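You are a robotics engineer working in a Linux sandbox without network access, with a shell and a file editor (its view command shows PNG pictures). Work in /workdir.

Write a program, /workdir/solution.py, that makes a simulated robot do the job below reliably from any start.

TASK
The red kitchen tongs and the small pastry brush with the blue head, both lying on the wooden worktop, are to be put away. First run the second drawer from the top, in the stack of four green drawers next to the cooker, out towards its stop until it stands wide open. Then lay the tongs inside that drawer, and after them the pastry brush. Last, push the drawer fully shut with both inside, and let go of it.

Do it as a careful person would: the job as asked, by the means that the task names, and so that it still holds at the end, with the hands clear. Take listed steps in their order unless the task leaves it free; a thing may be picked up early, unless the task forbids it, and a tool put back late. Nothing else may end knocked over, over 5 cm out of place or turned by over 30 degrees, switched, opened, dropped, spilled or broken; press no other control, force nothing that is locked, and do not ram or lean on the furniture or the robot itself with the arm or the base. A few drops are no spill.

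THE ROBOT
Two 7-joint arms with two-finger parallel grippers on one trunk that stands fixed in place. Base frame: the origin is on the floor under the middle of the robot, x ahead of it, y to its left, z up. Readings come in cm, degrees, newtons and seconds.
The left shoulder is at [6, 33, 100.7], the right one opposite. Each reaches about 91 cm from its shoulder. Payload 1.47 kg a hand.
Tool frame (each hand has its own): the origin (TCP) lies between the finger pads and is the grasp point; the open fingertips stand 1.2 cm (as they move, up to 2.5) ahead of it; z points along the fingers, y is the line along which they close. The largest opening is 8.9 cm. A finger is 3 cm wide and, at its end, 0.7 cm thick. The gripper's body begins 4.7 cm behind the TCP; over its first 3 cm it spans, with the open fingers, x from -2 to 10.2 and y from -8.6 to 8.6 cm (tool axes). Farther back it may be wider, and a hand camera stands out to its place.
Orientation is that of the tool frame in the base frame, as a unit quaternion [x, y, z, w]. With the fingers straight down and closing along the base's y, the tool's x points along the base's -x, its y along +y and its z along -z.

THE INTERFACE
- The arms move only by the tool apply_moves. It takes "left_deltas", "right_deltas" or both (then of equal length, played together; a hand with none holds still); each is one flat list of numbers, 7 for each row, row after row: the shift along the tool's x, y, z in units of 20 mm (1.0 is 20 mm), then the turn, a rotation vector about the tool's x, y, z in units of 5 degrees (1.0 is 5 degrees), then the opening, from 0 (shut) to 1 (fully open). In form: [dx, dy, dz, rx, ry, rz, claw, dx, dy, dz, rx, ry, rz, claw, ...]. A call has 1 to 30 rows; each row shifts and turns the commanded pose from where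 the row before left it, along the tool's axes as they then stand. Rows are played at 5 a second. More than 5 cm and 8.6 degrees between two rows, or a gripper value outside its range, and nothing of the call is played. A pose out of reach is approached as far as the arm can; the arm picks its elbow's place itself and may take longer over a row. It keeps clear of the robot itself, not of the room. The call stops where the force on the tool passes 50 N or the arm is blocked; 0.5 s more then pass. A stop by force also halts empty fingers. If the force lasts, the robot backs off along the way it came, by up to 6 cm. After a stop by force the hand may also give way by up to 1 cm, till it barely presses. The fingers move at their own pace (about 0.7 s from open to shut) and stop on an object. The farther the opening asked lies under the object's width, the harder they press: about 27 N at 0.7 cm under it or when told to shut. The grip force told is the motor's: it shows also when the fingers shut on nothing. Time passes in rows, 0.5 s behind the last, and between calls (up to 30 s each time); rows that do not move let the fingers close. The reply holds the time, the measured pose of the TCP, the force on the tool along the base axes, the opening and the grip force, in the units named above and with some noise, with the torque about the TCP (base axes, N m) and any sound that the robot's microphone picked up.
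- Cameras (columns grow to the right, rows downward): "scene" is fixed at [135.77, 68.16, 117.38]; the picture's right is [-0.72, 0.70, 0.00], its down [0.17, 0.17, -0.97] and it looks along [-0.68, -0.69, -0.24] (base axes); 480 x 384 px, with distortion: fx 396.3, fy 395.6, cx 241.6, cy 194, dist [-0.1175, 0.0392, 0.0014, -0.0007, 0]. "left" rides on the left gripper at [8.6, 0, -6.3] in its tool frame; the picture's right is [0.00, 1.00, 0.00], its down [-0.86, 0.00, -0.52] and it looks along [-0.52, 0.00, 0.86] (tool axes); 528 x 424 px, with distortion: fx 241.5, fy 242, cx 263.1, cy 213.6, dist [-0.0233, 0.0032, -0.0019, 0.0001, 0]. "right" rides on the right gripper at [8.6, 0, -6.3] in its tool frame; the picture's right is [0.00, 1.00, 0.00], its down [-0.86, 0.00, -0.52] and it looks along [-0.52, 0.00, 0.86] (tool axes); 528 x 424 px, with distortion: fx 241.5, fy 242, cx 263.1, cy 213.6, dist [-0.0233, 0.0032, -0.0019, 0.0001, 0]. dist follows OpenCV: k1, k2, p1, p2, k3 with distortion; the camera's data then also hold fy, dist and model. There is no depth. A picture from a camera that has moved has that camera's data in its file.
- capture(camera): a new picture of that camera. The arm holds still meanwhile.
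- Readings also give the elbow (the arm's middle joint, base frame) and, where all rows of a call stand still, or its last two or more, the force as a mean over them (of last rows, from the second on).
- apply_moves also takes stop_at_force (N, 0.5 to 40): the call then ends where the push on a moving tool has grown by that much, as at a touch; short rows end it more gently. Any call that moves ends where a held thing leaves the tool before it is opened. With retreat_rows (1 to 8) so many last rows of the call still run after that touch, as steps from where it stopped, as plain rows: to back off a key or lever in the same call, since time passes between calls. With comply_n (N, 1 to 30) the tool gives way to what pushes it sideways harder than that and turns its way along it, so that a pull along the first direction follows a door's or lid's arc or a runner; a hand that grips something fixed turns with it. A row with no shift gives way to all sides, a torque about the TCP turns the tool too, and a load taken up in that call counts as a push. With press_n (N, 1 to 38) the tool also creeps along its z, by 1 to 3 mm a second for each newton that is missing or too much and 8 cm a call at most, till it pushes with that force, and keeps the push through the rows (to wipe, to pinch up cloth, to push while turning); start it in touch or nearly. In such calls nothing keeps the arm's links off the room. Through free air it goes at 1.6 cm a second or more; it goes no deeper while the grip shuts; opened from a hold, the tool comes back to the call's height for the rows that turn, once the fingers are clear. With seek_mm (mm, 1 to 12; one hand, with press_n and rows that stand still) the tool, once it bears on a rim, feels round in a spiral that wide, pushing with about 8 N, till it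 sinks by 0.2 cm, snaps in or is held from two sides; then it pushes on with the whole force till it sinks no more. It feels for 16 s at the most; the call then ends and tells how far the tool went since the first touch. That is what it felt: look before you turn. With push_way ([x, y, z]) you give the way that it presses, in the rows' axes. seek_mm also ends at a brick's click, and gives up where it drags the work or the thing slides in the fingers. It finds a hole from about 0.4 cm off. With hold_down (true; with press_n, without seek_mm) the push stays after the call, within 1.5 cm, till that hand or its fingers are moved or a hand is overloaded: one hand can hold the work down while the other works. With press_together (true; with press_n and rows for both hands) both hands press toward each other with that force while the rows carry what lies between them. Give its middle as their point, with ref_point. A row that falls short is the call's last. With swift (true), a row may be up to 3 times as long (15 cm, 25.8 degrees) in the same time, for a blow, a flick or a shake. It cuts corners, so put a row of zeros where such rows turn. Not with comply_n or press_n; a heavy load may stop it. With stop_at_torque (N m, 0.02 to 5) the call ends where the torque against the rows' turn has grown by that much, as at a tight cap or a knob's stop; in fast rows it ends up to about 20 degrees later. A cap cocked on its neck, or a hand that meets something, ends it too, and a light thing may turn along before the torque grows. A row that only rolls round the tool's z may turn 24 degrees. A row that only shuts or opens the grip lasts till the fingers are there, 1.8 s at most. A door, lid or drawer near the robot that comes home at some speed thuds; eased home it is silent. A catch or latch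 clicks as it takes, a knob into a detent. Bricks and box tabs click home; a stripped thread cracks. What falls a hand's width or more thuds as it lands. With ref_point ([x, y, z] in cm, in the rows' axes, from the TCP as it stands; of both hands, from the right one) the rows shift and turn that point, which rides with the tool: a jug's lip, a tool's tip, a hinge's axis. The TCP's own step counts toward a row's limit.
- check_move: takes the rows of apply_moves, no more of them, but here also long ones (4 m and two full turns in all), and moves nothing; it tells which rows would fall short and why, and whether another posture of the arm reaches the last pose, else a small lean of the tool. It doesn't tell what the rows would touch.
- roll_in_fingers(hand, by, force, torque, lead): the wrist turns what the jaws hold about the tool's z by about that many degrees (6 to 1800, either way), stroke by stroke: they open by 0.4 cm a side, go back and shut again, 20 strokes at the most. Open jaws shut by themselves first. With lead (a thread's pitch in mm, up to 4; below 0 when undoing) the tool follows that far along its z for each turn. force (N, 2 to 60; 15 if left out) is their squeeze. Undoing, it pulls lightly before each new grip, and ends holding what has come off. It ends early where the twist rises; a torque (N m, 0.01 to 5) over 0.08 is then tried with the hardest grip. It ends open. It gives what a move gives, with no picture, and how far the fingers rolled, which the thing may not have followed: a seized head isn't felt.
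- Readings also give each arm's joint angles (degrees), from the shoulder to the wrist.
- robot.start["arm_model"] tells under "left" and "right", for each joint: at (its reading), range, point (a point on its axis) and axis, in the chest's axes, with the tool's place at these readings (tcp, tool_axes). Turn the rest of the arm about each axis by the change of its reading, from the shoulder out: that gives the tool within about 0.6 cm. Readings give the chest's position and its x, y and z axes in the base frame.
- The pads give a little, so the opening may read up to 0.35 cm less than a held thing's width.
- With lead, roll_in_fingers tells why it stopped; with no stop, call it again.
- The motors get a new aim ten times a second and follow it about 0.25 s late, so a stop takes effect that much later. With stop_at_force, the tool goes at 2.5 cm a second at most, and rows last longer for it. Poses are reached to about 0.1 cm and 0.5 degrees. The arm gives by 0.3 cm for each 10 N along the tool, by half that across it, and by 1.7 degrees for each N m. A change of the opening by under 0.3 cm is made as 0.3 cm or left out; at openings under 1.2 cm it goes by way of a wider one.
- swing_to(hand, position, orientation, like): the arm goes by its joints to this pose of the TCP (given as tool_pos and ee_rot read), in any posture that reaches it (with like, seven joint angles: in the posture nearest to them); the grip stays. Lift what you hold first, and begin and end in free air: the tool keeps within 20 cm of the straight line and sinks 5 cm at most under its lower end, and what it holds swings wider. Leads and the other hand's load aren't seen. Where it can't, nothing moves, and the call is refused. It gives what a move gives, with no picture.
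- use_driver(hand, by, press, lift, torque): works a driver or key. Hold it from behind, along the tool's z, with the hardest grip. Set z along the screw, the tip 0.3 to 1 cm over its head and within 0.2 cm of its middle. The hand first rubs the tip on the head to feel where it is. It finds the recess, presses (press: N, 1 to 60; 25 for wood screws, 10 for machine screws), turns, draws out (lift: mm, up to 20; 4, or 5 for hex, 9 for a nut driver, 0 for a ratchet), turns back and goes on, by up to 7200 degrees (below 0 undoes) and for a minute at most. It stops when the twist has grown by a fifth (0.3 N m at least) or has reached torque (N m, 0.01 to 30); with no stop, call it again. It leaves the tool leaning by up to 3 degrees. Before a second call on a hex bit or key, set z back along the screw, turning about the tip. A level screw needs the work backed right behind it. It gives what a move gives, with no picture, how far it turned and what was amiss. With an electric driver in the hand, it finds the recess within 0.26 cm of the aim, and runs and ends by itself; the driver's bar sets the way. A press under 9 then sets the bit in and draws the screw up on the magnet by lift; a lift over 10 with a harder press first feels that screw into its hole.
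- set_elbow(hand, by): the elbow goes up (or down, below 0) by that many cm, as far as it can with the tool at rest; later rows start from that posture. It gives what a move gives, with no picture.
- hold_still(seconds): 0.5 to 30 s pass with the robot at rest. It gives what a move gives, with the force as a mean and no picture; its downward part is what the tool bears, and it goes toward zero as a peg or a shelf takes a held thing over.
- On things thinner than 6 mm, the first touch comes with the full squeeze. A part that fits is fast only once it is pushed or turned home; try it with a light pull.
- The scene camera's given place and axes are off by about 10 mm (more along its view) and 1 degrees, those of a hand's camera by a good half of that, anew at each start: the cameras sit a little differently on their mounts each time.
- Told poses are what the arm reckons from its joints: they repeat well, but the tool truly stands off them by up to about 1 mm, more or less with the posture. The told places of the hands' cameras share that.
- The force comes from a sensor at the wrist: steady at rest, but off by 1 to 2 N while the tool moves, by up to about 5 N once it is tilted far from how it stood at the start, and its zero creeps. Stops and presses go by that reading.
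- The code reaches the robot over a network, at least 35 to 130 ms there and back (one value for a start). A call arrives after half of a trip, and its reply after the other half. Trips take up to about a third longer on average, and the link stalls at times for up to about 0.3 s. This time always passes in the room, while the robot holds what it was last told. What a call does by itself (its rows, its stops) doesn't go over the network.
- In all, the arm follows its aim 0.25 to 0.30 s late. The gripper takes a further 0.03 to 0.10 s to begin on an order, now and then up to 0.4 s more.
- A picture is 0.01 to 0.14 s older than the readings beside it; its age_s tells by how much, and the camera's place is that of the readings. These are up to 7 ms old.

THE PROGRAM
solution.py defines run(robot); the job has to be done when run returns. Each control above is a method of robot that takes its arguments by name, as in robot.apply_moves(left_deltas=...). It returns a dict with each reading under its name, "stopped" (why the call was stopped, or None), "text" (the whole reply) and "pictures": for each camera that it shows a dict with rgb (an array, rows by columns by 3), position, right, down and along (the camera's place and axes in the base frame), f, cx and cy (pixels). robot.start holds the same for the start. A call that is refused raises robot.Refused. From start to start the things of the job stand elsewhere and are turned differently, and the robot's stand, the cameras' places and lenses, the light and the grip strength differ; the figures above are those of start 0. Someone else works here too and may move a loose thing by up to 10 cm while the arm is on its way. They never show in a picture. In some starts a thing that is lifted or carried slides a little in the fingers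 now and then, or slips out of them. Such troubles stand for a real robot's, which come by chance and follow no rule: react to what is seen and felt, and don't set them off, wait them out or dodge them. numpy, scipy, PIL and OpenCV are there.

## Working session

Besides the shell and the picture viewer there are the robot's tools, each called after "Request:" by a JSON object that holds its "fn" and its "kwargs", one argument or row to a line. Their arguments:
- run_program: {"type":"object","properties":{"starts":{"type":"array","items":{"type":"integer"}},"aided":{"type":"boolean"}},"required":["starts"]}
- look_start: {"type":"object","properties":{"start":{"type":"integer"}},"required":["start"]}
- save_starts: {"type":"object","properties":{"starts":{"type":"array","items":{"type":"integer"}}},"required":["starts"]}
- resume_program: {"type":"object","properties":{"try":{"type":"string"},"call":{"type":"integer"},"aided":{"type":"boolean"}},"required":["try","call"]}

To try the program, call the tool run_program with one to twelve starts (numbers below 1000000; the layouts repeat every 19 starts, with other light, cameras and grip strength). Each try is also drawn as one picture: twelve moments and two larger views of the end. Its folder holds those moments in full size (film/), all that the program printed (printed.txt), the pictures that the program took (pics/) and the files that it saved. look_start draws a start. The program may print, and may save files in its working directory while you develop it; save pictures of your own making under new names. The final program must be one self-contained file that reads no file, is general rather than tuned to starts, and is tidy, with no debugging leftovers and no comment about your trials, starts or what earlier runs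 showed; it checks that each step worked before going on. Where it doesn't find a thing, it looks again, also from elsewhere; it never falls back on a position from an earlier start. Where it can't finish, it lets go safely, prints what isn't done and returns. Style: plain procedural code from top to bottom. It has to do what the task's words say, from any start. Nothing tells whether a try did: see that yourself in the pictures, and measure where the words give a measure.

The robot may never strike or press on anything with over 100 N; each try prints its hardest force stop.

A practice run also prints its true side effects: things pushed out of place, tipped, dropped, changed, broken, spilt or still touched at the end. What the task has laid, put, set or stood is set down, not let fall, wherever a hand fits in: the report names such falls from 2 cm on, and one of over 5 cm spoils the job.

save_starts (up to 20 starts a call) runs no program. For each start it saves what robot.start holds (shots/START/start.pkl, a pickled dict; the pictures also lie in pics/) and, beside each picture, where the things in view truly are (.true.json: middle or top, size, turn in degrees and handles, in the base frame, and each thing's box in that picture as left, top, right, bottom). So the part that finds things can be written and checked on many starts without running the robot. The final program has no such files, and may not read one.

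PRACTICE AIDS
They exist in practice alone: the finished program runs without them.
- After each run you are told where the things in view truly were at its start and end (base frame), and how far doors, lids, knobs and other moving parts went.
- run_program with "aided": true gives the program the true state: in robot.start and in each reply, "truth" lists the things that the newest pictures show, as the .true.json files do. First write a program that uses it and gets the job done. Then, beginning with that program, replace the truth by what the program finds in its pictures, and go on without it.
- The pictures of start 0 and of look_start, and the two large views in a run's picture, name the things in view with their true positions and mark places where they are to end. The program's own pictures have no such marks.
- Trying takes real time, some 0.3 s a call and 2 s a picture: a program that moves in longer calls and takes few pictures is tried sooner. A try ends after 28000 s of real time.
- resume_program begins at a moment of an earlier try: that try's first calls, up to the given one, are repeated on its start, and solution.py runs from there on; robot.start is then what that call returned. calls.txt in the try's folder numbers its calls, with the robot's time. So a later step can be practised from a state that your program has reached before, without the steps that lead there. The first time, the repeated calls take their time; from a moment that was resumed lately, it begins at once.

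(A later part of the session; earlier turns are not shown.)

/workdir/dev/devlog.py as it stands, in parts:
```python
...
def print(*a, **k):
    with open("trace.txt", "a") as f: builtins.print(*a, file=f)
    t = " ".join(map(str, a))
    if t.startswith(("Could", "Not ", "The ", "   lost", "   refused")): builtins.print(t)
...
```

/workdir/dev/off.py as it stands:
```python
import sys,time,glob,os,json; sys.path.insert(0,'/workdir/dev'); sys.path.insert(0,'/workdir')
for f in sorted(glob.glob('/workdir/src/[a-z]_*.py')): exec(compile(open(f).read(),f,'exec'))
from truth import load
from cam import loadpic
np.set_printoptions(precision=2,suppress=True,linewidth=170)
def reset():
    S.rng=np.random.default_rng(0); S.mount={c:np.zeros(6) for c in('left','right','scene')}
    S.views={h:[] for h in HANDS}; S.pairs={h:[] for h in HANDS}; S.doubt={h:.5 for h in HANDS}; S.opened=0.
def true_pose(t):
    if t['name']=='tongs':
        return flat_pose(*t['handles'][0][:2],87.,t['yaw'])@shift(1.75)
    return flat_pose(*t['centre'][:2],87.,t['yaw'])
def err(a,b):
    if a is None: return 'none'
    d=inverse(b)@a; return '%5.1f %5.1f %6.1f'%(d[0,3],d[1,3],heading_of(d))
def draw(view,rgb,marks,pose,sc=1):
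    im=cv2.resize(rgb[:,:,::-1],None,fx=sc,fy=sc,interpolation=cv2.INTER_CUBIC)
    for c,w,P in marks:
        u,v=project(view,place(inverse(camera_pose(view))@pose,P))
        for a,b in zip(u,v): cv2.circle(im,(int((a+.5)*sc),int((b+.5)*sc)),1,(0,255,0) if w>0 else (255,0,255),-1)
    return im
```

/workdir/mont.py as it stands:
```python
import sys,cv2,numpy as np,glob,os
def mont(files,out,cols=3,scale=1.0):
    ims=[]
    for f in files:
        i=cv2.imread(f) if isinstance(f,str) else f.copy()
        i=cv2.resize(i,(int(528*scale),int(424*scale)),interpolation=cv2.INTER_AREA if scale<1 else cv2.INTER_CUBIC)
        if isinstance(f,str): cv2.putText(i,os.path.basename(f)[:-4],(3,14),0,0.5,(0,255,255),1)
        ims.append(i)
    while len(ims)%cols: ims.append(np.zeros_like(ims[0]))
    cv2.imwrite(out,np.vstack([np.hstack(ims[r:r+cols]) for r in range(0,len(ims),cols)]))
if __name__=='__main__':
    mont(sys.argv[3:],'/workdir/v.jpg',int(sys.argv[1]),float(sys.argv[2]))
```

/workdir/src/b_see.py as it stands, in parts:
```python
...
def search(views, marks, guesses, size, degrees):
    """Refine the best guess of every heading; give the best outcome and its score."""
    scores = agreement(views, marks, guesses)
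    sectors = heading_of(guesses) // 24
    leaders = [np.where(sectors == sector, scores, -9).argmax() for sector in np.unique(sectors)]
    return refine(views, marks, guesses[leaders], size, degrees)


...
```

Request:
{"fn": "run_program", "kwargs": {
  "starts": [0,1,2,4,7,8,13,15],
  "aided": true
}}

```text
start 0: the program ran to its end; ended at 876 s after 483 calls; force stops 0; side effects: pastry brush tipped; pastry brush was dropped, not set down; tongs was dropped, not set down; picture: runs/020_start0/film.png
truly, at the start (base frame, cm): second left kitchen unit drawer middle [88.9, -28.8, 61.0], slid to 0.0 (shut 0.0, open 45.5); tongs middle [91.4, -11.6, 88.5], turned 151.0 degrees; pastry brush middle [73.1, -33.1, 87.6], turned 114.0 degrees
truly, at the end (base frame, cm): second left kitchen unit drawer middle [88.9, -28.8, 61.0], slid to 0.0 (shut 0.0, open 45.5); tongs middle [87.4, -33.1, 60.7], turned 130.0 degrees; dishwasher start button middle [31.9, -54.9, 74.5], slid to -0.0 (shut 0.0, open 0.2); lemon middle [49.9, -75.9, 94.7], turned 169.0 degrees; clementine middle [47.1, -75.2, 89.8], turned 135.0 degrees; dishwasher program dial middle [48.9, -36.6, 75.1], turned to 0.0 degrees (shut 0.0, open 240.0); clementine middle [52.8, -76.2, 89.7], turned 136.0 degrees; fruit bowl middle [49.5, -79.2, 90.9], turned 135.0 degrees
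truly, parts that move: second left kitchen unit drawer slides from 0 (shut) to 455 (open) mm: 0 at the start, 0 to 455 on the way, 0 at the end; dishwasher start button slides from 0 (shut) to 2 (open) mm: -0 at the start, -0 to -0 on the way, -0 at the end; dishwasher program dial turns from 0 (shut) to 240 (open) degrees: 0 at the start, 0 to 0 on the way, 0 at the end; dishwasher power button slides from 0 (shut) to 2 (open) mm: -0 at the start, -0 to -0 on the way, -0 at the end; cooker front right knob turns from 180 (shut) to 0 (open) degrees: 180 at the start, 180 to 180 on the way, 180 at the end; cooker back right knob turns from 180 (shut) to 0 (open) degrees: 180 at the start, 180 to 180 on the way, 180 at the end; top left kitchen unit drawer slides from 0 (shut) to 455 (open) mm: 0 at the start, 0 to 0 on the way, 0 at the end; oven temperature knob turns from 0 (shut) to 260 (open) degrees: -0 at the start, -0 to -0 on the way, -0 at the end
TEST drop tongs [5.1 2.3 90.5] 15.1 -> [ 7.2 -9.2 65. ] tilt 161
Could not lay the tongs in it: the tongs could not be found.
Could not lay the tongs in it: the tongs could not be found.
TEST drop pastry brush [3.0 3.4 90.5] -20.5 -> [ 9.1  2.6 60.7] tilt 90
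The tongs and the pastry brush are in the drawer, and the drawer is shut.

start 1: the program ran to its end; ended at 600 s after 322 calls; force stops 0; side effects: tongs was dropped, not set down; tongs was let fall 16 cm into its place; picture: runs/020_start1/film.png
truly, at the start (base frame, cm): second left kitchen unit drawer middle [85.4, -25.3, 61.0], slid to 0.0 (shut 0.0, open 45.5); tongs middle [81.6, -11.3, 88.5], turned -75.0 degrees; pastry brush middle [62.8, -33.8, 87.6], turned 35.0 degrees
truly, at the end (base frame, cm): second left kitchen unit drawer middle [53.2, 6.9, 61.0], slid to 45.5 (shut 0.0, open 45.5); tongs middle [57.7, -14.7, 65.9], turned 23.0 degrees; second left kitchen unit drawer inside top [57.6, 2.5, 59.2], turned -135.0 degrees; pastry brush middle [59.4, -31.0, 87.6], turned 55.0 degrees; lemon middle [46.3, -72.4, 94.7], turned 169.0 degrees; clementine middle [43.6, -71.7, 89.8], turned 135.0 degrees; clementine middle [49.2, -72.7, 89.7], turned 136.0 degrees; fruit bowl middle [46.0, -75.7, 90.9], turned 135.0 degrees; pepper middle [46.2, -79.5, 91.2], turned 164.0 degrees; banana middle [53.0, -76.9, 94.2], turned 175.0 degrees; dishwasher program dial middle [45.4, -33.1, 75.1], turned to 0.0 degrees (shut 0.0, open 240.0)
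truly, parts that move: second left kitchen unit drawer slides from 0 (shut) to 455 (open) mm: 0 at the start, 0 to 455 on the way, 455 at the end; dishwasher start button slides from 0 (shut) to 2 (open) mm: -0 at the start, -0 to -0 on the way, -0 at the end; dishwasher program dial turns from 0 (shut) to 240 (open) degrees: 0 at the start, 0 to 0 on the way, 0 at the end; top left kitchen unit drawer slides from 0 (shut) to 455 (open) mm: 0 at the start, 0 to 0 on the way, -0 at the end; cooker front right knob turns from 180 (shut) to 0 (open) degrees: 180 at the start, 180 to 180 on the way, 180 at the end; dishwasher power button slides from 0 (shut) to 2 (open) mm: -0 at the start, -0 to -0 on the way, -0 at the end; cooker back right knob turns from 180 (shut) to 0 (open) degrees: 180 at the start, 180 to 180 on the way, 180 at the end; oven temperature knob turns from 0 (shut) to 260 (open) degrees: -0 at the start, -0 to -0 on the way, -0 at the end
TEST drop tongs [0.5 5.3 90.5] 155.8 -> [ 3.2 12.  65.9] tilt 23
Could not lay the tongs in it: the tongs could not be found.
Could not lay the tongs in it: the tongs could not be found.
Could not lay the tongs in it: the tongs could not be found.
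Not done: lay the tongs in it, lay the pastry brush in it, push the drawer shut

start 2: the program ran to its end; ended at 261 s after 129 calls; force stops 0; side effects: pastry brush tipped; pastry brush was dropped, not set down; tongs was dropped, not set down; picture: runs/020_start2/film.png
truly, at the start (base frame, cm): second left kitchen unit drawer middle [81.8, 28.8, 61.0], slid to 0.0 (shut 0.0, open 45.5); tongs middle [81.0, 39.6, 88.5], turned 119.0 degrees; pastry brush middle [86.4, 3.1, 87.6], turned -165.0 degrees; cooker front right knob middle [43.3, 33.0, 78.7], turned to 180.0 degrees (shut 180.0, open 0.0); cooker back right knob middle [37.7, 38.7, 78.7], turned to 180.0 degrees (shut 180.0, open 0.0); oven temperature knob middle [31.3, 45.0, 78.7], turned to -0.0 degrees (shut 0.0, open 260.0)
truly, at the end (base frame, cm): second left kitchen unit drawer middle [81.8, 28.8, 61.0], slid to 0.0 (shut 0.0, open 45.5); tongs middle [85.8, 22.3, 60.7], turned -111.0 degrees; oven temperature knob middle [31.3, 45.0, 78.7], turned to -0.0 degrees (shut 0.0, open 260.0); oven function knob middle [24.9, 51.4, 78.7], turned to -0.0 degrees (shut 0.0, open 90.0); cooker back right knob middle [37.7, 38.7, 78.7], turned to 180.0 degrees (shut 180.0, open 0.0); cooker back left knob middle [18.6, 57.8, 78.7], turned to 180.0 degrees (shut 180.0, open 0.0); cooker front right knob middle [43.3, 33.0, 78.7], turned to 180.0 degrees (shut 180.0, open 0.0); cooker front left knob middle [12.9, 63.4, 78.7], turned to 180.0 degrees (shut 180.0, open 0.0); hood visor middle [53.5, 67.0, 137.3], slid to 11.5 (shut 0.0, open 11.5)
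truly, parts that move: second left kitchen unit drawer slides from 0 (shut) to 455 (open) mm: 0 at the start, 0 to 455 on the way, 0 at the end; cooker front right knob turns from 180 (shut) to 0 (open) degrees: 180 at the start, 180 to 180 on the way, 180 at the end; cooker back right knob turns from 180 (shut) to 0 (open) degrees: 180 at the start, 180 to 180 on the way, 180 at the end; oven temperature knob turns from 0 (shut) to 260 (open) degrees: -0 at the start, -0 to -0 on the way, -0 at the end; oven function knob turns from 0 (shut) to 90 (open) degrees: -0 at the start, -0 to -0 on the way, -0 at the end; cooker back left knob turns from 180 (shut) to 0 (open) degrees: 180 at the start, 180 to 180 on the way, 180 at the end; cooker front left knob turns from 180 (shut) to 0 (open) degrees: 180 at the start, 180 to 180 on the way, 180 at the end; hood visor slides from 0 (shut) to 115 (open) mm: 115 at the start, 115 to 115 on the way, 115 at the end
TEST drop tongs [2.2 -2.9 90.5] -147.3 -> [23.3  7.3 60.7] tilt 0
TEST drop pastry brush [3.5 2.5 90.5] -12.6 -> [16.   1.2 62.6] tilt 76
The tongs and the pastry brush are in the drawer, and the drawer is shut.

start 4: the program ran to its end; ended at 237 s after 108 calls; force stops 0; side effects: tongs was dropped, not set down; pastry brush was dropped, not set down; picture: runs/020_start4/film.png
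truly, at the start (base frame, cm): second left kitchen unit drawer middle [42.5, -78.2, 61.0], slid to 0.0 (shut 0.0, open 45.5); tongs middle [56.1, -91.8, 88.5], turned -69.0 degrees; pastry brush middle [14.7, -88.7, 87.6], turned -130.0 degrees; dishwasher program dial middle [8.7, -55.5, 75.1], turned to 0.0 degrees (shut 0.0, open 240.0); lemon middle [-18.4, -83.9, 94.7], turned 124.0 degrees
truly, at the end (base frame, cm): second left kitchen unit drawer middle [42.5, -78.2, 61.0], slid to -0.0 (shut 0.0, open 45.5); dishwasher program dial middle [8.7, -55.5, 75.1], turned to 0.0 degrees (shut 0.0, open 240.0)
truly, parts that move: second left kitchen unit drawer slides from 0 (shut) to 455 (open) mm: 0 at the start, 0 to 455 on the way, -0 at the end; dishwasher program dial turns from 0 (shut) to 240 (open) degrees: 0 at the start, 0 to 0 on the way, 0 at the end; cooker front right knob turns from 180 (shut) to 0 (open) degrees: 180 at the start, 180 to 180 on the way, 180 at the end; cooker back right knob turns from 180 (shut) to 0 (open) degrees: 180 at the start, 180 to 180 on the way, 180 at the end; dishwasher power button slides from 0 (shut) to 2 (open) mm: -0 at the start, -0 to -0 on the way, -0 at the end; top left kitchen unit drawer slides from 0 (shut) to 455 (open) mm: 0 at the start, 0 to 0 on the way, 0 at the end; oven temperature knob turns from 0 (shut) to 260 (open) degrees: -0 at the start, -0 to -0 on the way, -0 at the end; third left kitchen unit drawer slides from 0 (shut) to 455 (open) mm: 0 at the start, 0 to 0 on the way, 0 at the end
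TEST drop tongs [3.1 -6.8 90.5] -169.8 -> [20.5 -5.  60.7] tilt 0
TEST drop pastry brush [2.6 6.9 90.5] 166.0 -> [11.2  9.4 59.8] tilt 0
The tongs and the pastry brush are in the drawer, and the drawer is shut.

start 7: the program ran to its end; ended at 363 s after 200 calls; force stops 0; side effects: tongs on the floor; tongs was dropped, not set down; picture: runs/020_start7/film.png
truly, at the start (base frame, cm): second left kitchen unit drawer middle [88.9, 21.7, 61.0], slid to 0.0 (shut 0.0, open 45.5); tongs middle [66.2, 26.4, 88.5], turned -135.0 degrees; pastry brush middle [76.4, 21.9, 87.6], turned 56.0 degrees; cooker front right knob middle [50.4, 25.9, 78.7], turned to 180.0 degrees (shut 180.0, open 0.0); cooker back right knob middle [44.7, 31.6, 78.7], turned to 180.0 degrees (shut 180.0, open 0.0); oven temperature knob middle [38.4, 38.0, 78.7], turned to -0.0 degrees (shut 0.0, open 260.0); hood fan switch middle [59.3, 41.6, 137.1], slid to 0.0 (shut 0.0, open 3.6)
truly, at the end (base frame, cm): second left kitchen unit drawer middle [56.7, -10.4, 61.0], slid to 45.5 (shut 0.0, open 45.5); second left kitchen unit drawer inside top [61.2, -6.0, 59.2], turned -45.0 degrees; pastry brush middle [76.4, 21.9, 87.6], turned 56.0 degrees; oven function knob middle [32.0, 44.3, 78.7], turned to -0.0 degrees (shut 0.0, open 90.0); cooker back left knob middle [25.6, 50.7, 78.7], turned to 180.0 degrees (shut 180.0, open 0.0); oven temperature knob middle [38.4, 38.0, 78.7], turned to -0.0 degrees (shut 0.0, open 260.0); cooker front left knob middle [20.0, 56.3, 78.7], turned to 180.0 degrees (shut 180.0, open 0.0); cooker back right knob middle [44.7, 31.6, 78.7], turned to 180.0 degrees (shut 180.0, open 0.0); cooker front right knob middle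 [50.4, 25.9, 78.7], turned to 180.0 degrees (shut 180.0, open 0.0); hood fan switch middle [59.3, 41.6, 137.1], slid to 0.0 (shut 0.0, open 3.6); hood visor middle [60.6, 59.9, 137.3], slid to 11.5 (shut 0.0, open 11.5)
truly, parts that move: second left kitchen unit drawer slides from 0 (shut) to 455 (open) mm: 0 at the start, 0 to 455 on the way, 455 at the end; cooker front right knob turns from 180 (shut) to 0 (open) degrees: 180 at the start, 180 to 180 on the way, 180 at the end; cooker back right knob turns from 180 (shut) to 0 (open) degrees: 180 at the start, 180 to 180 on the way, 180 at the end; oven temperature knob turns from 0 (shut) to 260 (open) degrees: -0 at the start, -0 to -0 on the way, -0 at the end; hood fan switch slides from 0 (shut) to 36 (open) mm: 0 at the start, 0 to 0 on the way, 0 at the end; oven function knob turns from 0 (shut) to 90 (open) degrees: -0 at the start, -0 to -0 on the way, -0 at the end; cooker back left knob turns from 180 (shut) to 0 (open) degrees: 180 at the start, 180 to 180 on the way, 180 at the end; hood visor slides from 0 (shut) to 115 (open) mm: 115 at the start, 115 to 115 on the way, 115 at the end
TEST drop tongs [2.9 -6.3 90.5] -5.3 -> [ 2.8 14.7  1.5] tilt 0
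Could not lay the tongs in it: the tongs could not be found.
Could not lay the tongs in it: the tongs could not be found.
Could not lay the tongs in it: the tongs could not be found.
Not done: lay the tongs in it, lay the pastry brush in it, push the drawer shut

start 8: the program ran to its end; ended at 344 s after 183 calls; force stops 0; side effects: tongs was dropped, not set down; pastry brush was dropped, not set down; picture: runs/020_start8/film.png
truly, at the start (base frame, cm): second left kitchen unit drawer middle [85.4, -25.3, 61.0], slid to 0.0 (shut 0.0, open 45.5); tongs middle [69.5, -19.5, 88.3], turned -85.0 degrees; pastry brush middle [56.2, -34.0, 87.6], turned -32.0 degrees; dishwasher program dial middle [45.4, -33.1, 75.1], turned to 0.0 degrees (shut 0.0, open 240.0); dishwasher power button middle [53.1, -26.6, 74.5], slid to -0.0 (shut 0.0, open 0.2)
truly, at the end (base frame, cm): second left kitchen unit drawer middle [85.4, -25.3, 61.0], slid to -0.0 (shut 0.0, open 45.5); lemon middle [46.3, -72.4, 94.7], turned 169.0 degrees; clementine middle [43.6, -71.7, 89.8], turned 135.0 degrees; clementine middle [49.2, -72.7, 89.7], turned 136.0 degrees; fruit bowl middle [46.0, -75.7, 90.9], turned 135.0 degrees; pepper middle [46.2, -79.5, 91.2], turned 164.0 degrees; banana middle [53.0, -76.9, 94.2], turned 175.0 degrees; dishwasher program dial middle [45.4, -33.1, 75.1], turned to 0.0 degrees (shut 0.0, open 240.0)
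truly, parts that move: second left kitchen unit drawer slides from 0 (shut) to 455 (open) mm: 0 at the start, 0 to 455 on the way, -0 at the end; dishwasher program dial turns from 0 (shut) to 240 (open) degrees: 0 at the start, 0 to 0 on the way, 0 at the end; dishwasher power button slides from 0 (shut) to 2 (open) mm: -0 at the start, -0 to -0 on the way, -0 at the end; dishwasher start button slides from 0 (shut) to 2 (open) mm: -0 at the start, -0 to -0 on the way, -0 at the end; cooker front right knob turns from 180 (shut) to 0 (open) degrees: 180 at the start, 180 to 180 on the way, 180 at the end; cooker back right knob turns from 180 (shut) to 0 (open) degrees: 180 at the start, 180 to 180 on the way, 180 at the end; top left kitchen unit drawer slides from 0 (shut) to 455 (open) mm: 0 at the start, 0 to 0 on the way, -0 at the end; third left kitchen unit drawer slides from 0 (shut) to 455 (open) mm: 0 at the start, 0 to 0 on the way, 0 at the end
TEST drop tongs [5.6 5.9 90.5] 163.6 -> [12.3 10.5 60. ] tilt 90
Could not lay the tongs in it: the tongs could not be found.
TEST drop pastry brush [7.2 4.6 90.5] -156.4 -> [12.2  2.1 59.8] tilt 0
The tongs and the pastry brush are in the drawer, and the drawer is shut.

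start 13: the program ran to its end; ended at 376 s after 187 calls; force stops 0; side effects: none; picture: runs/020_start13/film.png
truly, at the start (base frame, cm): second left kitchen unit drawer middle [81.8, 28.8, 61.0], slid to 0.0 (shut 0.0, open 45.5); tongs middle [82.4, 41.3, 88.5], turned -46.0 degrees; pastry brush middle [61.2, 20.6, 87.6], turned -48.0 degrees; cooker front right knob middle [43.3, 33.0, 78.7], turned to 180.0 degrees (shut 180.0, open 0.0); cooker back right knob middle [37.7, 38.7, 78.7], turned to 180.0 degrees (shut 180.0, open 0.0); oven temperature knob middle [31.3, 45.0, 78.7], turned to -0.0 degrees (shut 0.0, open 260.0)
truly, at the end (base frame, cm): second left kitchen unit drawer middle [81.8, 28.8, 61.0], slid to -0.0 (shut 0.0, open 45.5); tongs middle [86.5, 30.6, 60.7], turned 32.0 degrees; pastry brush middle [80.0, 37.9, 59.8], turned -128.0 degrees; oven temperature knob middle [31.3, 45.0, 78.7], turned to -0.0 degrees (shut 0.0, open 260.0); oven function knob middle [24.9, 51.4, 78.7], turned to -0.0 degrees (shut 0.0, open 90.0); cooker back right knob middle [37.7, 38.7, 78.7], turned to 180.0 degrees (shut 180.0, open 0.0); cooker back left knob middle [18.6, 57.8, 78.7], turned to 180.0 degrees (shut 180.0, open 0.0); cooker front right knob middle [43.3, 33.0, 78.7], turned to 180.0 degrees (shut 180.0, open 0.0); cooker front left knob middle [12.9, 63.4, 78.7], turned to 180.0 degrees (shut 180.0, open 0.0); hood visor middle [53.5, 67.0, 137.3], slid to 11.5 (shut 0.0, open 11.5)
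truly, parts that move: second left kitchen unit drawer slides from 0 (shut) to 455 (open) mm: 0 at the start, 0 to 455 on the way, -0 at the end; cooker front right knob turns from 180 (shut) to 0 (open) degrees: 180 at the start, 180 to 180 on the way, 180 at the end; cooker back right knob turns from 180 (shut) to 0 (open) degrees: 180 at the start, 180 to 180 on the way, 180 at the end; oven temperature knob turns from 0 (shut) to 260 (open) degrees: -0 at the start, -0 to -0 on the way, -0 at the end; oven function knob turns from 0 (shut) to 90 (open) degrees: -0 at the start, -0 to -0 on the way, -0 at the end; cooker back left knob turns from 180 (shut) to 0 (open) degrees: 180 at the start, 180 to 180 on the way, 180 at the end; cooker front left knob turns from 180 (shut) to 0 (open) degrees: 180 at the start, 180 to 180 on the way, 180 at the end; hood visor slides from 0 (shut) to 115 (open) mm: 115 at the start, 115 to 115 on the way, 115 at the end
TEST drop tongs [2.3 -4.4 90.5] 31.3 -> [12.2  6.7 64.4] tilt 16
TEST drop pastry brush [-7.7 -6.1 90.6] 74.1 -> [-7.9 -6.  87.6] tilt 0
The pastry brush slipped out of the fingers; looking where it lies.
The tongs and the pastry brush are in the drawer, and the drawer is shut.

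start 15: the program ran to its end; ended at 368 s after 168 calls; force stops 0; side effects: pastry brush tipped; pastry brush was dropped, not set down; picture: runs/020_start15/film.png
truly, at the start (base frame, cm): second left kitchen unit drawer middle [71.2, -46.5, 61.0], slid to 0.0 (shut 0.0, open 45.5); tongs middle [84.1, -47.3, 88.5], turned -20.0 degrees; pastry brush middle [76.2, -73.3, 87.6], turned -95.0 degrees; dishwasher power button middle [38.9, -47.8, 74.5], slid to -0.0 (shut 0.0, open 0.2); dishwasher program dial middle [31.2, -54.3, 75.1], turned to 0.0 degrees (shut 0.0, open 240.0)
truly, at the end (base frame, cm): second left kitchen unit drawer middle [71.2, -46.5, 61.0], slid to -0.0 (shut 0.0, open 45.5); dishwasher program dial middle [31.2, -54.3, 75.1], turned to 0.0 degrees (shut 0.0, open 240.0); dishwasher power button middle [38.9, -47.8, 74.5], slid to -0.0 (shut 0.0, open 0.2)
truly, parts that move: second left kitchen unit drawer slides from 0 (shut) to 455 (open) mm: 0 at the start, 0 to 383.7 on the way, -0 at the end; dishwasher power button slides from 0 (shut) to 2 (open) mm: -0 at the start, -0 to -0 on the way, -0 at the end; dishwasher program dial turns from 0 (shut) to 240 (open) degrees: 0 at the start, 0 to 0 on the way, 0 at the end; cooker front right knob turns from 180 (shut) to 0 (open) degrees: 180 at the start, 180 to 180 on the way, 180 at the end; top left kitchen unit drawer slides from 0 (shut) to 455 (open) mm: 0 at the start, 0 to 0 on the way, 0 at the end; cooker back right knob turns from 180 (shut) to 0 (open) degrees: 180 at the start, 180 to 180 on the way, 180 at the end; oven temperature knob turns from 0 (shut) to 260 (open) degrees: -0 at the start, -0 to -0 on the way, -0 at the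 end; third left kitchen unit drawer slides from 0 (shut) to 455 (open) mm: 0 at the start, 0 to 0 on the way, 0 at the end
TEST drop tongs [-28.1 -6.4 90.6] -162.3 -> [-30.1  -8.3  88.5] tilt 0
The pastry brush slipped out of the fingers; looking where it lies.
TEST drop pastry brush [4.0 7.8 90.5] 178.1 -> [ 2.   9.3 59.7] tilt 179
The tongs and the pastry brush are in the drawer, and the drawer is shut.
```

```bash
cd /workdir && for s in 0 1 8 13 2 15; do python - <<EOF
import glob,os
p=sorted(glob.glob('runs/020_start$s/pics/*.png'),key=lambda f:int(os.path.basename(f).split('_')[0]))
k=[i for i,f in enumerate(p) if 'scene' in f][2:]
i=k[0] if $s in (0,1,8,13) else k[-1]
print(*p[i+1:i+4])
EOF
done > /tmp/l; cat /tmp/l | sed 's/runs.020_//g'; python mont.py 6 0.5 $(cat /tmp/l); ls runs/020_start1/pics | head -8; grep "find tongs" runs/020_start1/trace.txt | cut -c1-100 | head -8;  grep "find tongs" runs/020_start8/trace.txt | cut -c1-100 | head -8
```

```text
start0/pics/101_right.png start0/pics/105_right.png start0/pics/108_right.png
start1/pics/187_right.png start1/pics/193_right.png start1/pics/197_right.png
start8/pics/086_right.png start8/pics/092_right.png start8/pics/097_right.png
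start13/pics/086_left.png start13/pics/089_left.png start13/pics/095_left.png
start2/pics/125_right.png start2/pics/129_right.png start2/pics/150_right.png
start15/pics/176_right.png start15/pics/178_right.png start15/pics/197_right.png
000_left.json
000_left.png
000_right.json
000_right.png
000_scene.json
000_scene.png
003_scene.json
003_scene.png
   find tongs 0.94 [79.2 -10.0 87.0] -74.7 K[-8.7 -6.5 87.0] 150.2 err [-0.4 -0.5 0.0] 0.3 {'left': 
   find tongs 0.98 [84.2 -7.3 87.0] -83.5 K[-10.3 -11.9 87.0] 141.5 err [0.1 -0.0 0.0] -0.5 {'left':
   find tongs 0.95 [85.0 -7.0 87.0] -86.2 K[-10.6 -12.6 87.0] 138.7 err [-0.3 0.1 0.0] -0.2 {'left':
   find tongs 0.98 [87.7 -7.0 87.0] -84.2 K[-12.5 -14.6 87.0] 140.7 err [-0.1 0.0 0.0] 0.8 {'left': 
   find tongs 0.96 [58.2 -29.0 87.0] -108.9 K[-7.2 21.8 87.0] 116.1 err [0.0 -0.0 0.0] 0.1 {'left': 
   find tongs 0.84 [58.2 -28.8 87.0] -110.8 K[-7.1 21.7 87.0] 114.1 err [-0.3 0.0 0.0] 0.2 {'left': 
   find tongs 0.93 [58.2 -28.6 87.0] -110.9 K[-7.0 21.5 87.0] 114.1 err [-0.4 0.1 0.0] 0.1 {'left': 
   find tongs 0.58 [57.9 -19.5 59.2] 33.7 K[-0.3 15.3 59.2] -101.4 err [-0.6 -3.0 0.0] 10.7 {'left':
   find tongs 0.93 [67.8 -17.7 87.0] -84.1 K[-6.2 7.3 87.0] 140.5 err [-0.4 -0.0 0.0] 0.9 {'left': 0
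   find tongs 0.45 [57.9 -12.0 59.2] -38.7 K[4.8 10.1 59.2] -174.0 err [-5.7 -1.8 0.0] -162.7 {'left
   find tongs 0.26 [51.0 -2.8 59.2] -43.4 K[16.2 8.4 59.2] -178.7 err [5.7 -1.2 0.0] -167.4 {'left':
   find tongs 0.60 [52.4 -8.9 59.2] 133.8 K[10.9 11.9 59.2] -1.5 err [-0.1 1.1 0.0] 9.8 {'left': 0.2
   find tongs 0.53 [51.2 -7.0 59.2] 130.4 K[13.1 11.3 59.2] -5.0 err [2.2 1.0 0.0] 6.4 {'left': 0.25
   find tongs 0.20 [121.4 -2.9 87.0] -140.5 K[-34.0 -41.0 87.0] 84.1 err [-33.7 -59.5 0.0] 95.5 {'le
   find tongs 0.49 [47.8 -84.9 87.0] -96.6 K[-39.3 69.0 87.0] 128.1 err [-60.5 47.3 0.0] 139.4 {'lef
   find tongs 0.50 [47.7 -82.9 87.0] -50.0 K[-37.8 67.7 87.0] 174.6 err [-58.8 46.3 0.0] -174.0 {'le
```

View /workdir/v.jpg

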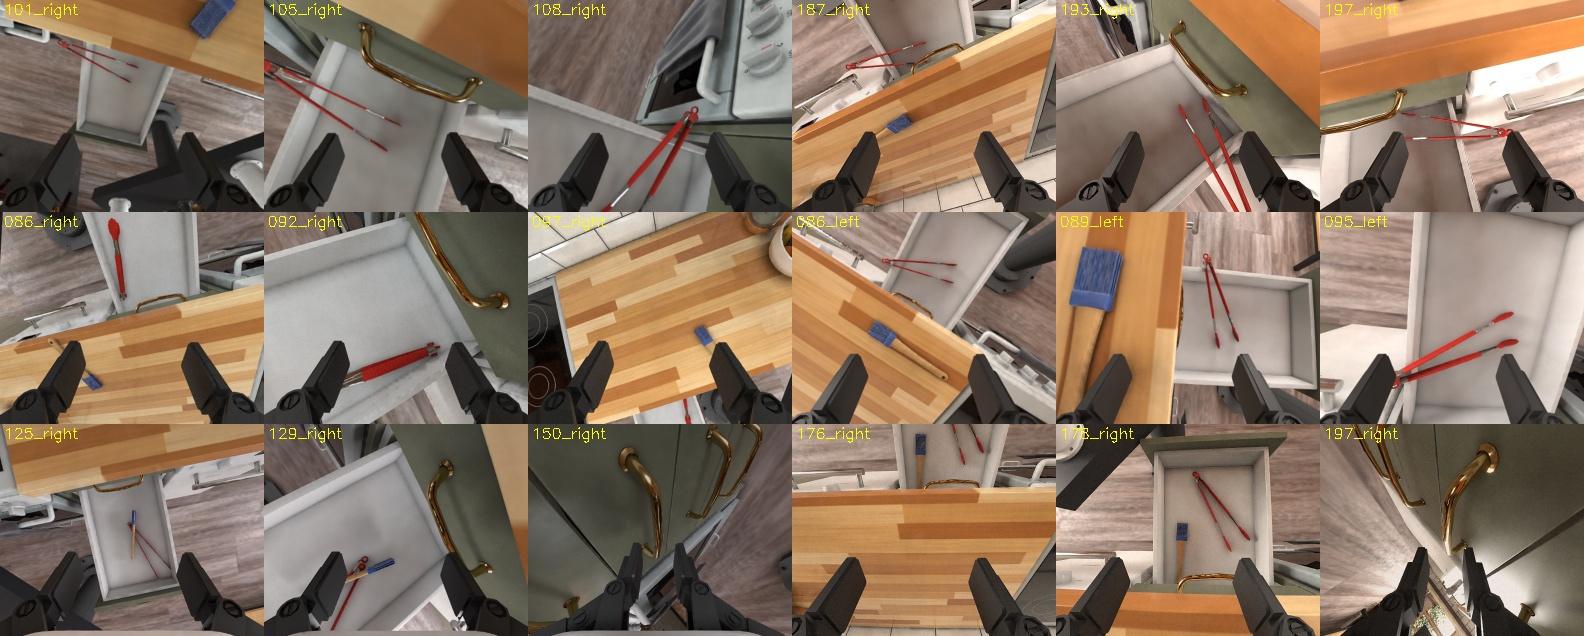

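```bash
cd /workdir && grep -v " swing \|off posture\|rival" runs/020_start1/trace.txt | sed -n '/lay the tongs/,$p' | sed -E "s/q\[[^]]*\]//; s/\{.*//" | grep -v " play " | cut -c1-150 | head -40; cat dev/t8.py | head -30; cat dev/t11.py; cat runs/020_start1/pics/193_right.json | head -c 600
```

```text
== lay the tongs in it 73.5
   other pastry brush 0.84 [73.6 -24.1 87.0] -135.3 K[-14.7 7.5 87.0] 89.7 err [14.4 1.7 0.0] -170.3 
   find tongs 0.94 [79.2 -10.0 87.0] -74.7 K[-8.7 -6.5 87.0] 150.2 err [-0.4 -0.5 0.0] 0.3 
   job right cost 3.8 at 0,0 tilt 19 roll 18 skew 3 open 7.4 spare 0.37 -> [21.0 -6.6 59.2] 165.4
   near tongs 0.95 [79.9 -10.5 87.0] -74.6 K[-9.5 -6.6 87.0] 150.3 err [0.2 0.0 0.0] 0.4 
   near tongs 0.15 [80.6 -8.7 87.0] -84.3 K[-8.7 -8.4 87.0] 140.6 err [1.0 -3.8 0.0] -1.3 
   find tongs 0.98 [84.2 -7.3 87.0] -83.5 K[-10.3 -11.9 87.0] 141.5 err [0.1 -0.0 0.0] -0.5 
   job right cost 8.6 at 2,0 tilt 34 roll 19 skew 16 open 8.9 spare 0.49 -> [-10.6 31.5 87.0] 144.2
   near tongs 0.96 [84.2 -7.0 87.0] -83.5 K[-10.1 -12.1 87.0] 141.5 err [-0.2 0.0 0.0] -0.5 
   near tongs 0.91 [84.2 -7.1 87.0] -83.2 K[-10.2 -12.1 87.0] 141.7 err [-0.2 0.0 0.0] -0.2 
   touch early by -0.06
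   find tongs 0.95 [85.0 -7.0 87.0] -86.2 K[-10.6 -12.6 87.0] 138.7 err [-0.3 0.1 0.0] -0.2 
   job right cost 8.3 at 0,0 tilt 42 roll 21 skew 16 open 8.6 spare 0.35 -> [-15.6 30.9 87.0] 132.3
   near tongs 0.98 [85.0 -7.6 87.0] -86.5 K[-11.1 -12.2 87.0] 138.4 err [0.3 0.0 0.0] -0.5 
   near tongs 0.77 [85.0 -7.6 87.0] -86.3 K[-11.1 -12.3 87.0] 138.6 err [0.2 0.1 0.0] -0.3 
   touch early by -0.07
   find tongs 0.98 [87.7 -7.0 87.0] -84.2 K[-12.5 -14.6 87.0] 140.7 err [-0.1 0.0 0.0] 0.8 
   job right cost 11.8 at 7,-3 tilt 44 roll 14 skew 18 open 5.7 spare 0.25 -> [-6.4 22.2 87.0] 119.5
   near tongs 0.92 [87.6 -6.8 87.0] -85.2 K[-12.3 -14.7 87.0] 139.7 err [-0.3 0.0 0.0] -0.2 
   near tongs 0.82 [87.7 -7.2 87.0] -85.0 K[-12.7 -14.4 87.0] 139.9 err [0.1 0.0 0.0] -0.0 
   touch early by -0.06
   other pastry brush 1.01 [62.8 -33.9 87.0] 35.0 K[-13.9 22.0 87.0] -100.1 err [-0.0 -0.0 0.0] 0.0 
   find tongs 0.96 [58.2 -29.0 87.0] -108.9 K[-7.2 21.8 87.0] 116.1 err [0.0 -0.0 0.0] 0.1 
   job right cost 2.7 at 0,0 tilt 5 roll 0 skew 1 open 7.3 spare 0.97 -> [21.4 4.3 59.2] 171.3
   near tongs 0.86 [58.2 -29.2 87.0] -108.6 K[-7.4 22.0 87.0] 116.4 err [0.3 0.0 0.0] 0.4 
   near tongs 0.76 [58.4 -28.8 87.0] -108.3 K[-7.2 21.6 87.0] 116.7 err [-0.2 0.1 0.0] 0.7 
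   touch early by 0.02
   other pastry brush 1.05 [62.3 -33.0 87.0] 41.6 K[-12.9 21.8 87.0] -93.5 err [0.1 -0.0 0.0] 0.6 
   find tongs 0.84 [58.2 -28.8 87.0] -110.8 K[-7.1 21.7 87.0] 114.1 err [-0.3 0.0 0.0] 0.2 
   job right cost 2.7 at 0,0 tilt 11 roll -4 skew 1 open 7.3 spare 0.79 -> [21.7 -4.4 59.2] -174.1
   near tongs 0.87 [58.3 -28.6 87.0] -110.6 K[-7.0 21.5 87.0] 114.3 err [-0.5 0.0 0.0] 0.4 
   near tongs 0.79 [58.3 -28.6 87.0] -110.6 K[-7.0 21.5 87.0] 114.3 err [-0.5 0.0 0.0] 0.4 
   touch early by 0.01
   other pastry brush 1.01 [60.9 -31.5 87.0] 51.6 K[-10.8 21.7 87.0] -83.5 err [-0.0 -0.1 0.0] -0.4 
   find tongs 0.93 [58.2 -28.6 87.0] -110.9 K[-7.0 21.5 87.0] 114.1 err [-0.4 0.1 0.0] 0.1 
   job right cost 2.5 at 0,0 tilt 10 roll 7 skew 4 open 7.5 spare 0.72 -> [20.4 -4.6 59.2] 176.9
   near tongs 0.79 [58.0 -29.0 87.0] -110.8 K[-7.1 21.9 87.0] 114.1 err [0.0 0.1 0.0] 0.2 
   near tongs 0.74 [58.1 -29.0 87.0] -110.7 K[-7.1 21.9 87.0] 114.3 err [-0.0 0.1 0.0] 0.3 
   touch early by -0.01
   find tongs 0.58 [57.9 -19.5 59.2] 33.7 K[-0.3 15.3 59.2] -101.4 err [-0.6 -3.0 0.0] 10.7 
exec(open('/workdir/dev/off.py').read())
def joints_of(h): return S.q[h]
def deg(q): return np.degrees(q).round().astype(int)
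def goto(h,q,w=FULL_OPENING):
    out=''
    if S.busy and S.busy!=h: out+=goto(S.busy,S.rest[S.busy])
    t0=time.time(); p=free_path(h,S.q[h],q,w); S.q[h]=q; S.busy=h
    return out+(' [%s %s %.1fs]'%(h[0],'NOPATH' if p is None else len(p),time.time()-t0))
def desc(j,T):
    if j is None: return 'NONE'
    g=j.after; k=inverse(S.kitchen)@j.target
    tilt=np.degrees(np.arccos(-g[2,2])); roll=np.degrees(np.arcsin(g[2,1]))
    return f'{j.hand} cost {j.cost:.1f} gx {g[0,3]+2*g[0,2]:.0f},{g[1,3]+2*g[1,2]:.0f} tilt {tilt:.0f} roll {roll:.0f} skew {apart(j.before,j.after)[1]:.0f} -> {k[:3,3].round()} {heading_of(k):.0f} q {deg(j.posture)}'
def setup(s):
    reset(); d,th,K=load(s); S.kitchen=K; S.vague=8; S.busy=None; S.looks={h:[] for h in HANDS}
    S.arms={h:make_arm(d,h) for h in HANDS}; S.q={h:np.radians(d[h+'_joint angles']) for h in HANDS}
    S.parked={h:all_balls(h,S.q[h]) for h in HANDS}; S.rest={}
    for T in (TONGS,BRUSH): T.pose=true_pose(th[T.name])
    for h in HANDS:
        w=plan_rest(h); S.rest[h]=w.track[0]; o=goto(h,S.rest[h]); S.busy=None; S.parked[h]=all_balls(h,S.rest[h])
        if V: print('  rest',h,w.route[0][:3,3].round(),deg(w.track[0]),o)
V=1
if __name__=='__main__':
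  for s in map(int,sys.argv[1:]):
    t00=time.time(); print('start',s); setup(s)
    for i in range(3):
        t0=time.time(); w=plan_look(HANDS if i==0 else [S.busy],place(S.kitchen,[[0,0,60]])[0],np.array([.7,0,.7]),45 if i==0 else 32)
        S.looks[w.hand].append(w.route[0]); print('  look',w.hand,'%.1f'%w.cost,place(inverse(S.kitchen)@w.route[0],[[8.6,0,-6.3]])[0].round(),deg(w.track[0]),'%.1fs'%(time.time()-t0),goto(w.hand,w.track[0])); S.vague=2
    S.vague=0
    for L in (46,44,42,40):
exec(open('/workdir/dev/t8.py').read().split("V=1")[0]); V=0
if os.environ.get('ALT'): exec(open(os.environ['ALT']).read())
def over(j,T):
    if j.target[2,3]>80: return ''
    P=place(inverse(S.kitchen)@j.route@inverse(j.after),T.outline); m=P[:,:,0].mean(1)>0
    return 'ov %.0f'%max(0,abs(P[m][:,:,1]).max()-15)
for s in map(int,sys.argv[1:]):
    setup(s); S.vague=0; S.opened=free_travel(); out=f'{s:2d}'
    for T in (TONGS,BRUSH):
        for k in range(4):
            t0=time.time(); j=plan_job(T)
            if j is None: out+=' NONE'; break
            g=j.after
            out+=f' | {T.name[0]} {j.hand[0]} {j.cost:.1f} x{g[0,3]+2*g[0,2]:.0f} t{np.degrees(np.arccos(-g[2,2])):.0f} r{np.degrees(np.arcsin(g[2,1])):.0f} s{apart(j.before,j.after)[1]:.0f} {"W" if j.target[2,3]>80 else "D"} {over(j,T)} {time.time()-t0:.0f}s'
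            T.pose=j.target
            if T.pose[2,3]<70: break
    print(out,flush=True)
{"position": [54.87, -7.74, 90.21], "right": [0.1471, -0.9742, 0.1712], "down": [-0.8966, -0.2044, -0.3928], "along": [0.4177, -0.0958, -0.9036], "f": 241.5, "cx": 263.1, "cy": 213.6, "fy": 242.0, "dist": [-0.0233, 0.0032, -0.0019, 0.0001, 0], "model": "radial", "age_s": 0.031}
```

```bash
cd /workdir && sed -n '/lay the tongs/,$p' runs/020_start1/trace.txt | grep -A3 "touch early" | sed -E "s/q\[[^]]*\]//; s/\{.*//" | cut -c1-130 | head -26; grep -h "^   other\|^   guess" runs/0{13,14,17,19,20}_*/trace.txt | python -c "
import sys,re
import numpy as np
rows=[]
for l in sys.stdin:
    m=re.search(r'(other|guess) (tongs|pastry brush) ([\d.]+).*err \[(\S+) (\S+) \S+\] (\S+)',l)
    if m: rows.append((m[1],m[2][0],float(m[3]),np.hypot(float(m[4]),float(m[5])),abs(float(m[6]))))
for k in ('other','guess'):
  for t in 'tp':
    r=[x for x in rows if x[0]==k and x[1]==t]; bad=[(x[2],round(x[3],1),round(x[4])) for x in r if x[3]>2.5 or x[4]>15]
    print(k,t,len(r),'bad',bad, 'good scores',np.percentile([x[2] for x in r if x[3]<=2.5 and x[4]<=15],[0,10,50]).round(2))
"; sed -n '/lay the tongs/,$p' runs/020_start1/trace.txt | head -12 | grep -c swing; ls runs/020_start1/pics/*.png | sed -n 13,18p
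```

```text
   touch early by -0.06
       134.7/253/14 r play K[-11.9  -9.7  90.8]  F[-1.1 -0.2 -0.9] w 8.88 g 0.0 room 13.7 
       136.3/256/14 r play K[-11.9  -9.8  91.6]  F[-2.3 -1.8  6.9] w 1.4 g 27.9 room 14.3 
       138.2/259/14 r play K[-11.9  -9.8  91.6]  F[-0.8 -0.2 -0.9] w 8.88 g 0.0 room 14.3 
--
   touch early by -0.07
       161.8/304/18 r play K[-11.2 -11.   90.9]  F[-1.1 -0.6 -0.3] w 8.55 g 0.0 room 11.8 
       163.6/308/18 r play K[-11.4 -11.1  92. ]  F[-0.8 -0.9  0.4] w 0.0 g 21.1 room 12.7 stopped in row 1 (right hand): the held 
       164.9/310/18 r play K[-11.4 -11.1  91.9]  F[-0.9 -0.6 -0.3] w 8.52 g 0.1 room 12.6 
--
   touch early by -0.06
       193.6/362/21 r play K[-16.6  -6.7  90.5]  F[-1.1 -0.6 -0.6] w 5.68 g 0.0 room 11.5 
       194.7/365/21 r play K[-16.7  -6.7  90.7]  F[-1.5 -0.4  1.7] w 0.52 g 26.2 room 11.7 
       196.7/369/21 r play K[-16.6  -6.6  94.1]  F[-1.1 -0.4 -1.9] w 0.52 g 26.7 room 14.9 
--
   touch early by 0.02
       247.0/474/25 r play K[-7.2 21.5 89.9]  F[ 0.4  0.2 -0.2] w 7.28 g 0.0 room 20.2 
       248.7/478/25 r play K[-7.2 21.4 89.9]  F[-1.9 -0.2  2.2] w 2.89 g 26.9 room 20.3 
       249.8/480/25 r play K[-7.2 21.4 89.8]  F[ 0.3 -0.1 -0.3] w 7.32 g 0.1 room 20.1 
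--
   touch early by 0.01
       279.9/535/29 r play K[-6.7 21.3 90.1]  F[ 0.4 -0.  -0.5] w 7.4 g 0.1 room 20.0 
       281.6/540/29 r play K[-6.7 21.2 90.2]  F[-1.3 -0.1  2. ] w 2.56 g 27.5 room 20.1 
       282.7/543/29 r play K[-6.7 21.2 90. ]  F[ 0.2  0.1 -0.2] w 7.4 g 0.1 room 20.0 
--
   touch early by -0.01
other t 29 bad [] good scores [0.77 0.79 0.9 ]
other p 63 bad [(0.77, np.float64(10.2), 97), (0.78, np.float64(14.8), 178), (0.77, np.float64(14.9), 170), (0.84, np.float64(14.5), 170), (0.86, np.float64(15.0), 178)] good scores [0.76 0.82 0.96]
guess t 31 bad [(0.33, np.float64(3.9), 0), (0.22, np.float64(5.7), 1), (0.22, np.float64(2.3), 17), (0.18, np.float64(12.7), 4), (0.18, np.float64(7.4), 4), (0.2, np.float64(1.7), 57), (0.17, np.float64(10.3), 5), (0.19, np.float64(4.9), 23), (0.16, np.float64(11.7), 6), (0.14, np.float64(7.4), 6), (0.31, np.float64(3.2), 5), (0.23, np.float64(3.4), 10), (0.33, np.float64(3.6), 1), (0.33, np.float64(3.2), 4), (0.17, np.float64(10.7), 3)] good scores [0.2  0.24 0.33]
guess p 31 bad [(0.29, np.float64(19.5), 172), (0.18, np.float64(14.6), 150), (0.31, np.float64(14.0), 164), (0.3, np.float64(19.6), 172), (0.29, np.float64(14.6), 174), (0.19, np.float64(6.6), 2), (0.34, np.float64(13.6), 139)] good scores [0.2  0.21 0.36]
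6
runs/020_start1/pics/074_right.png
runs/020_start1/pics/080_right.png
runs/020_start1/pics/083_right.png
runs/020_start1/pics/085_right.png
runs/020_start1/pics/095_right.png
runs/020_start1/pics/099_right.png
```

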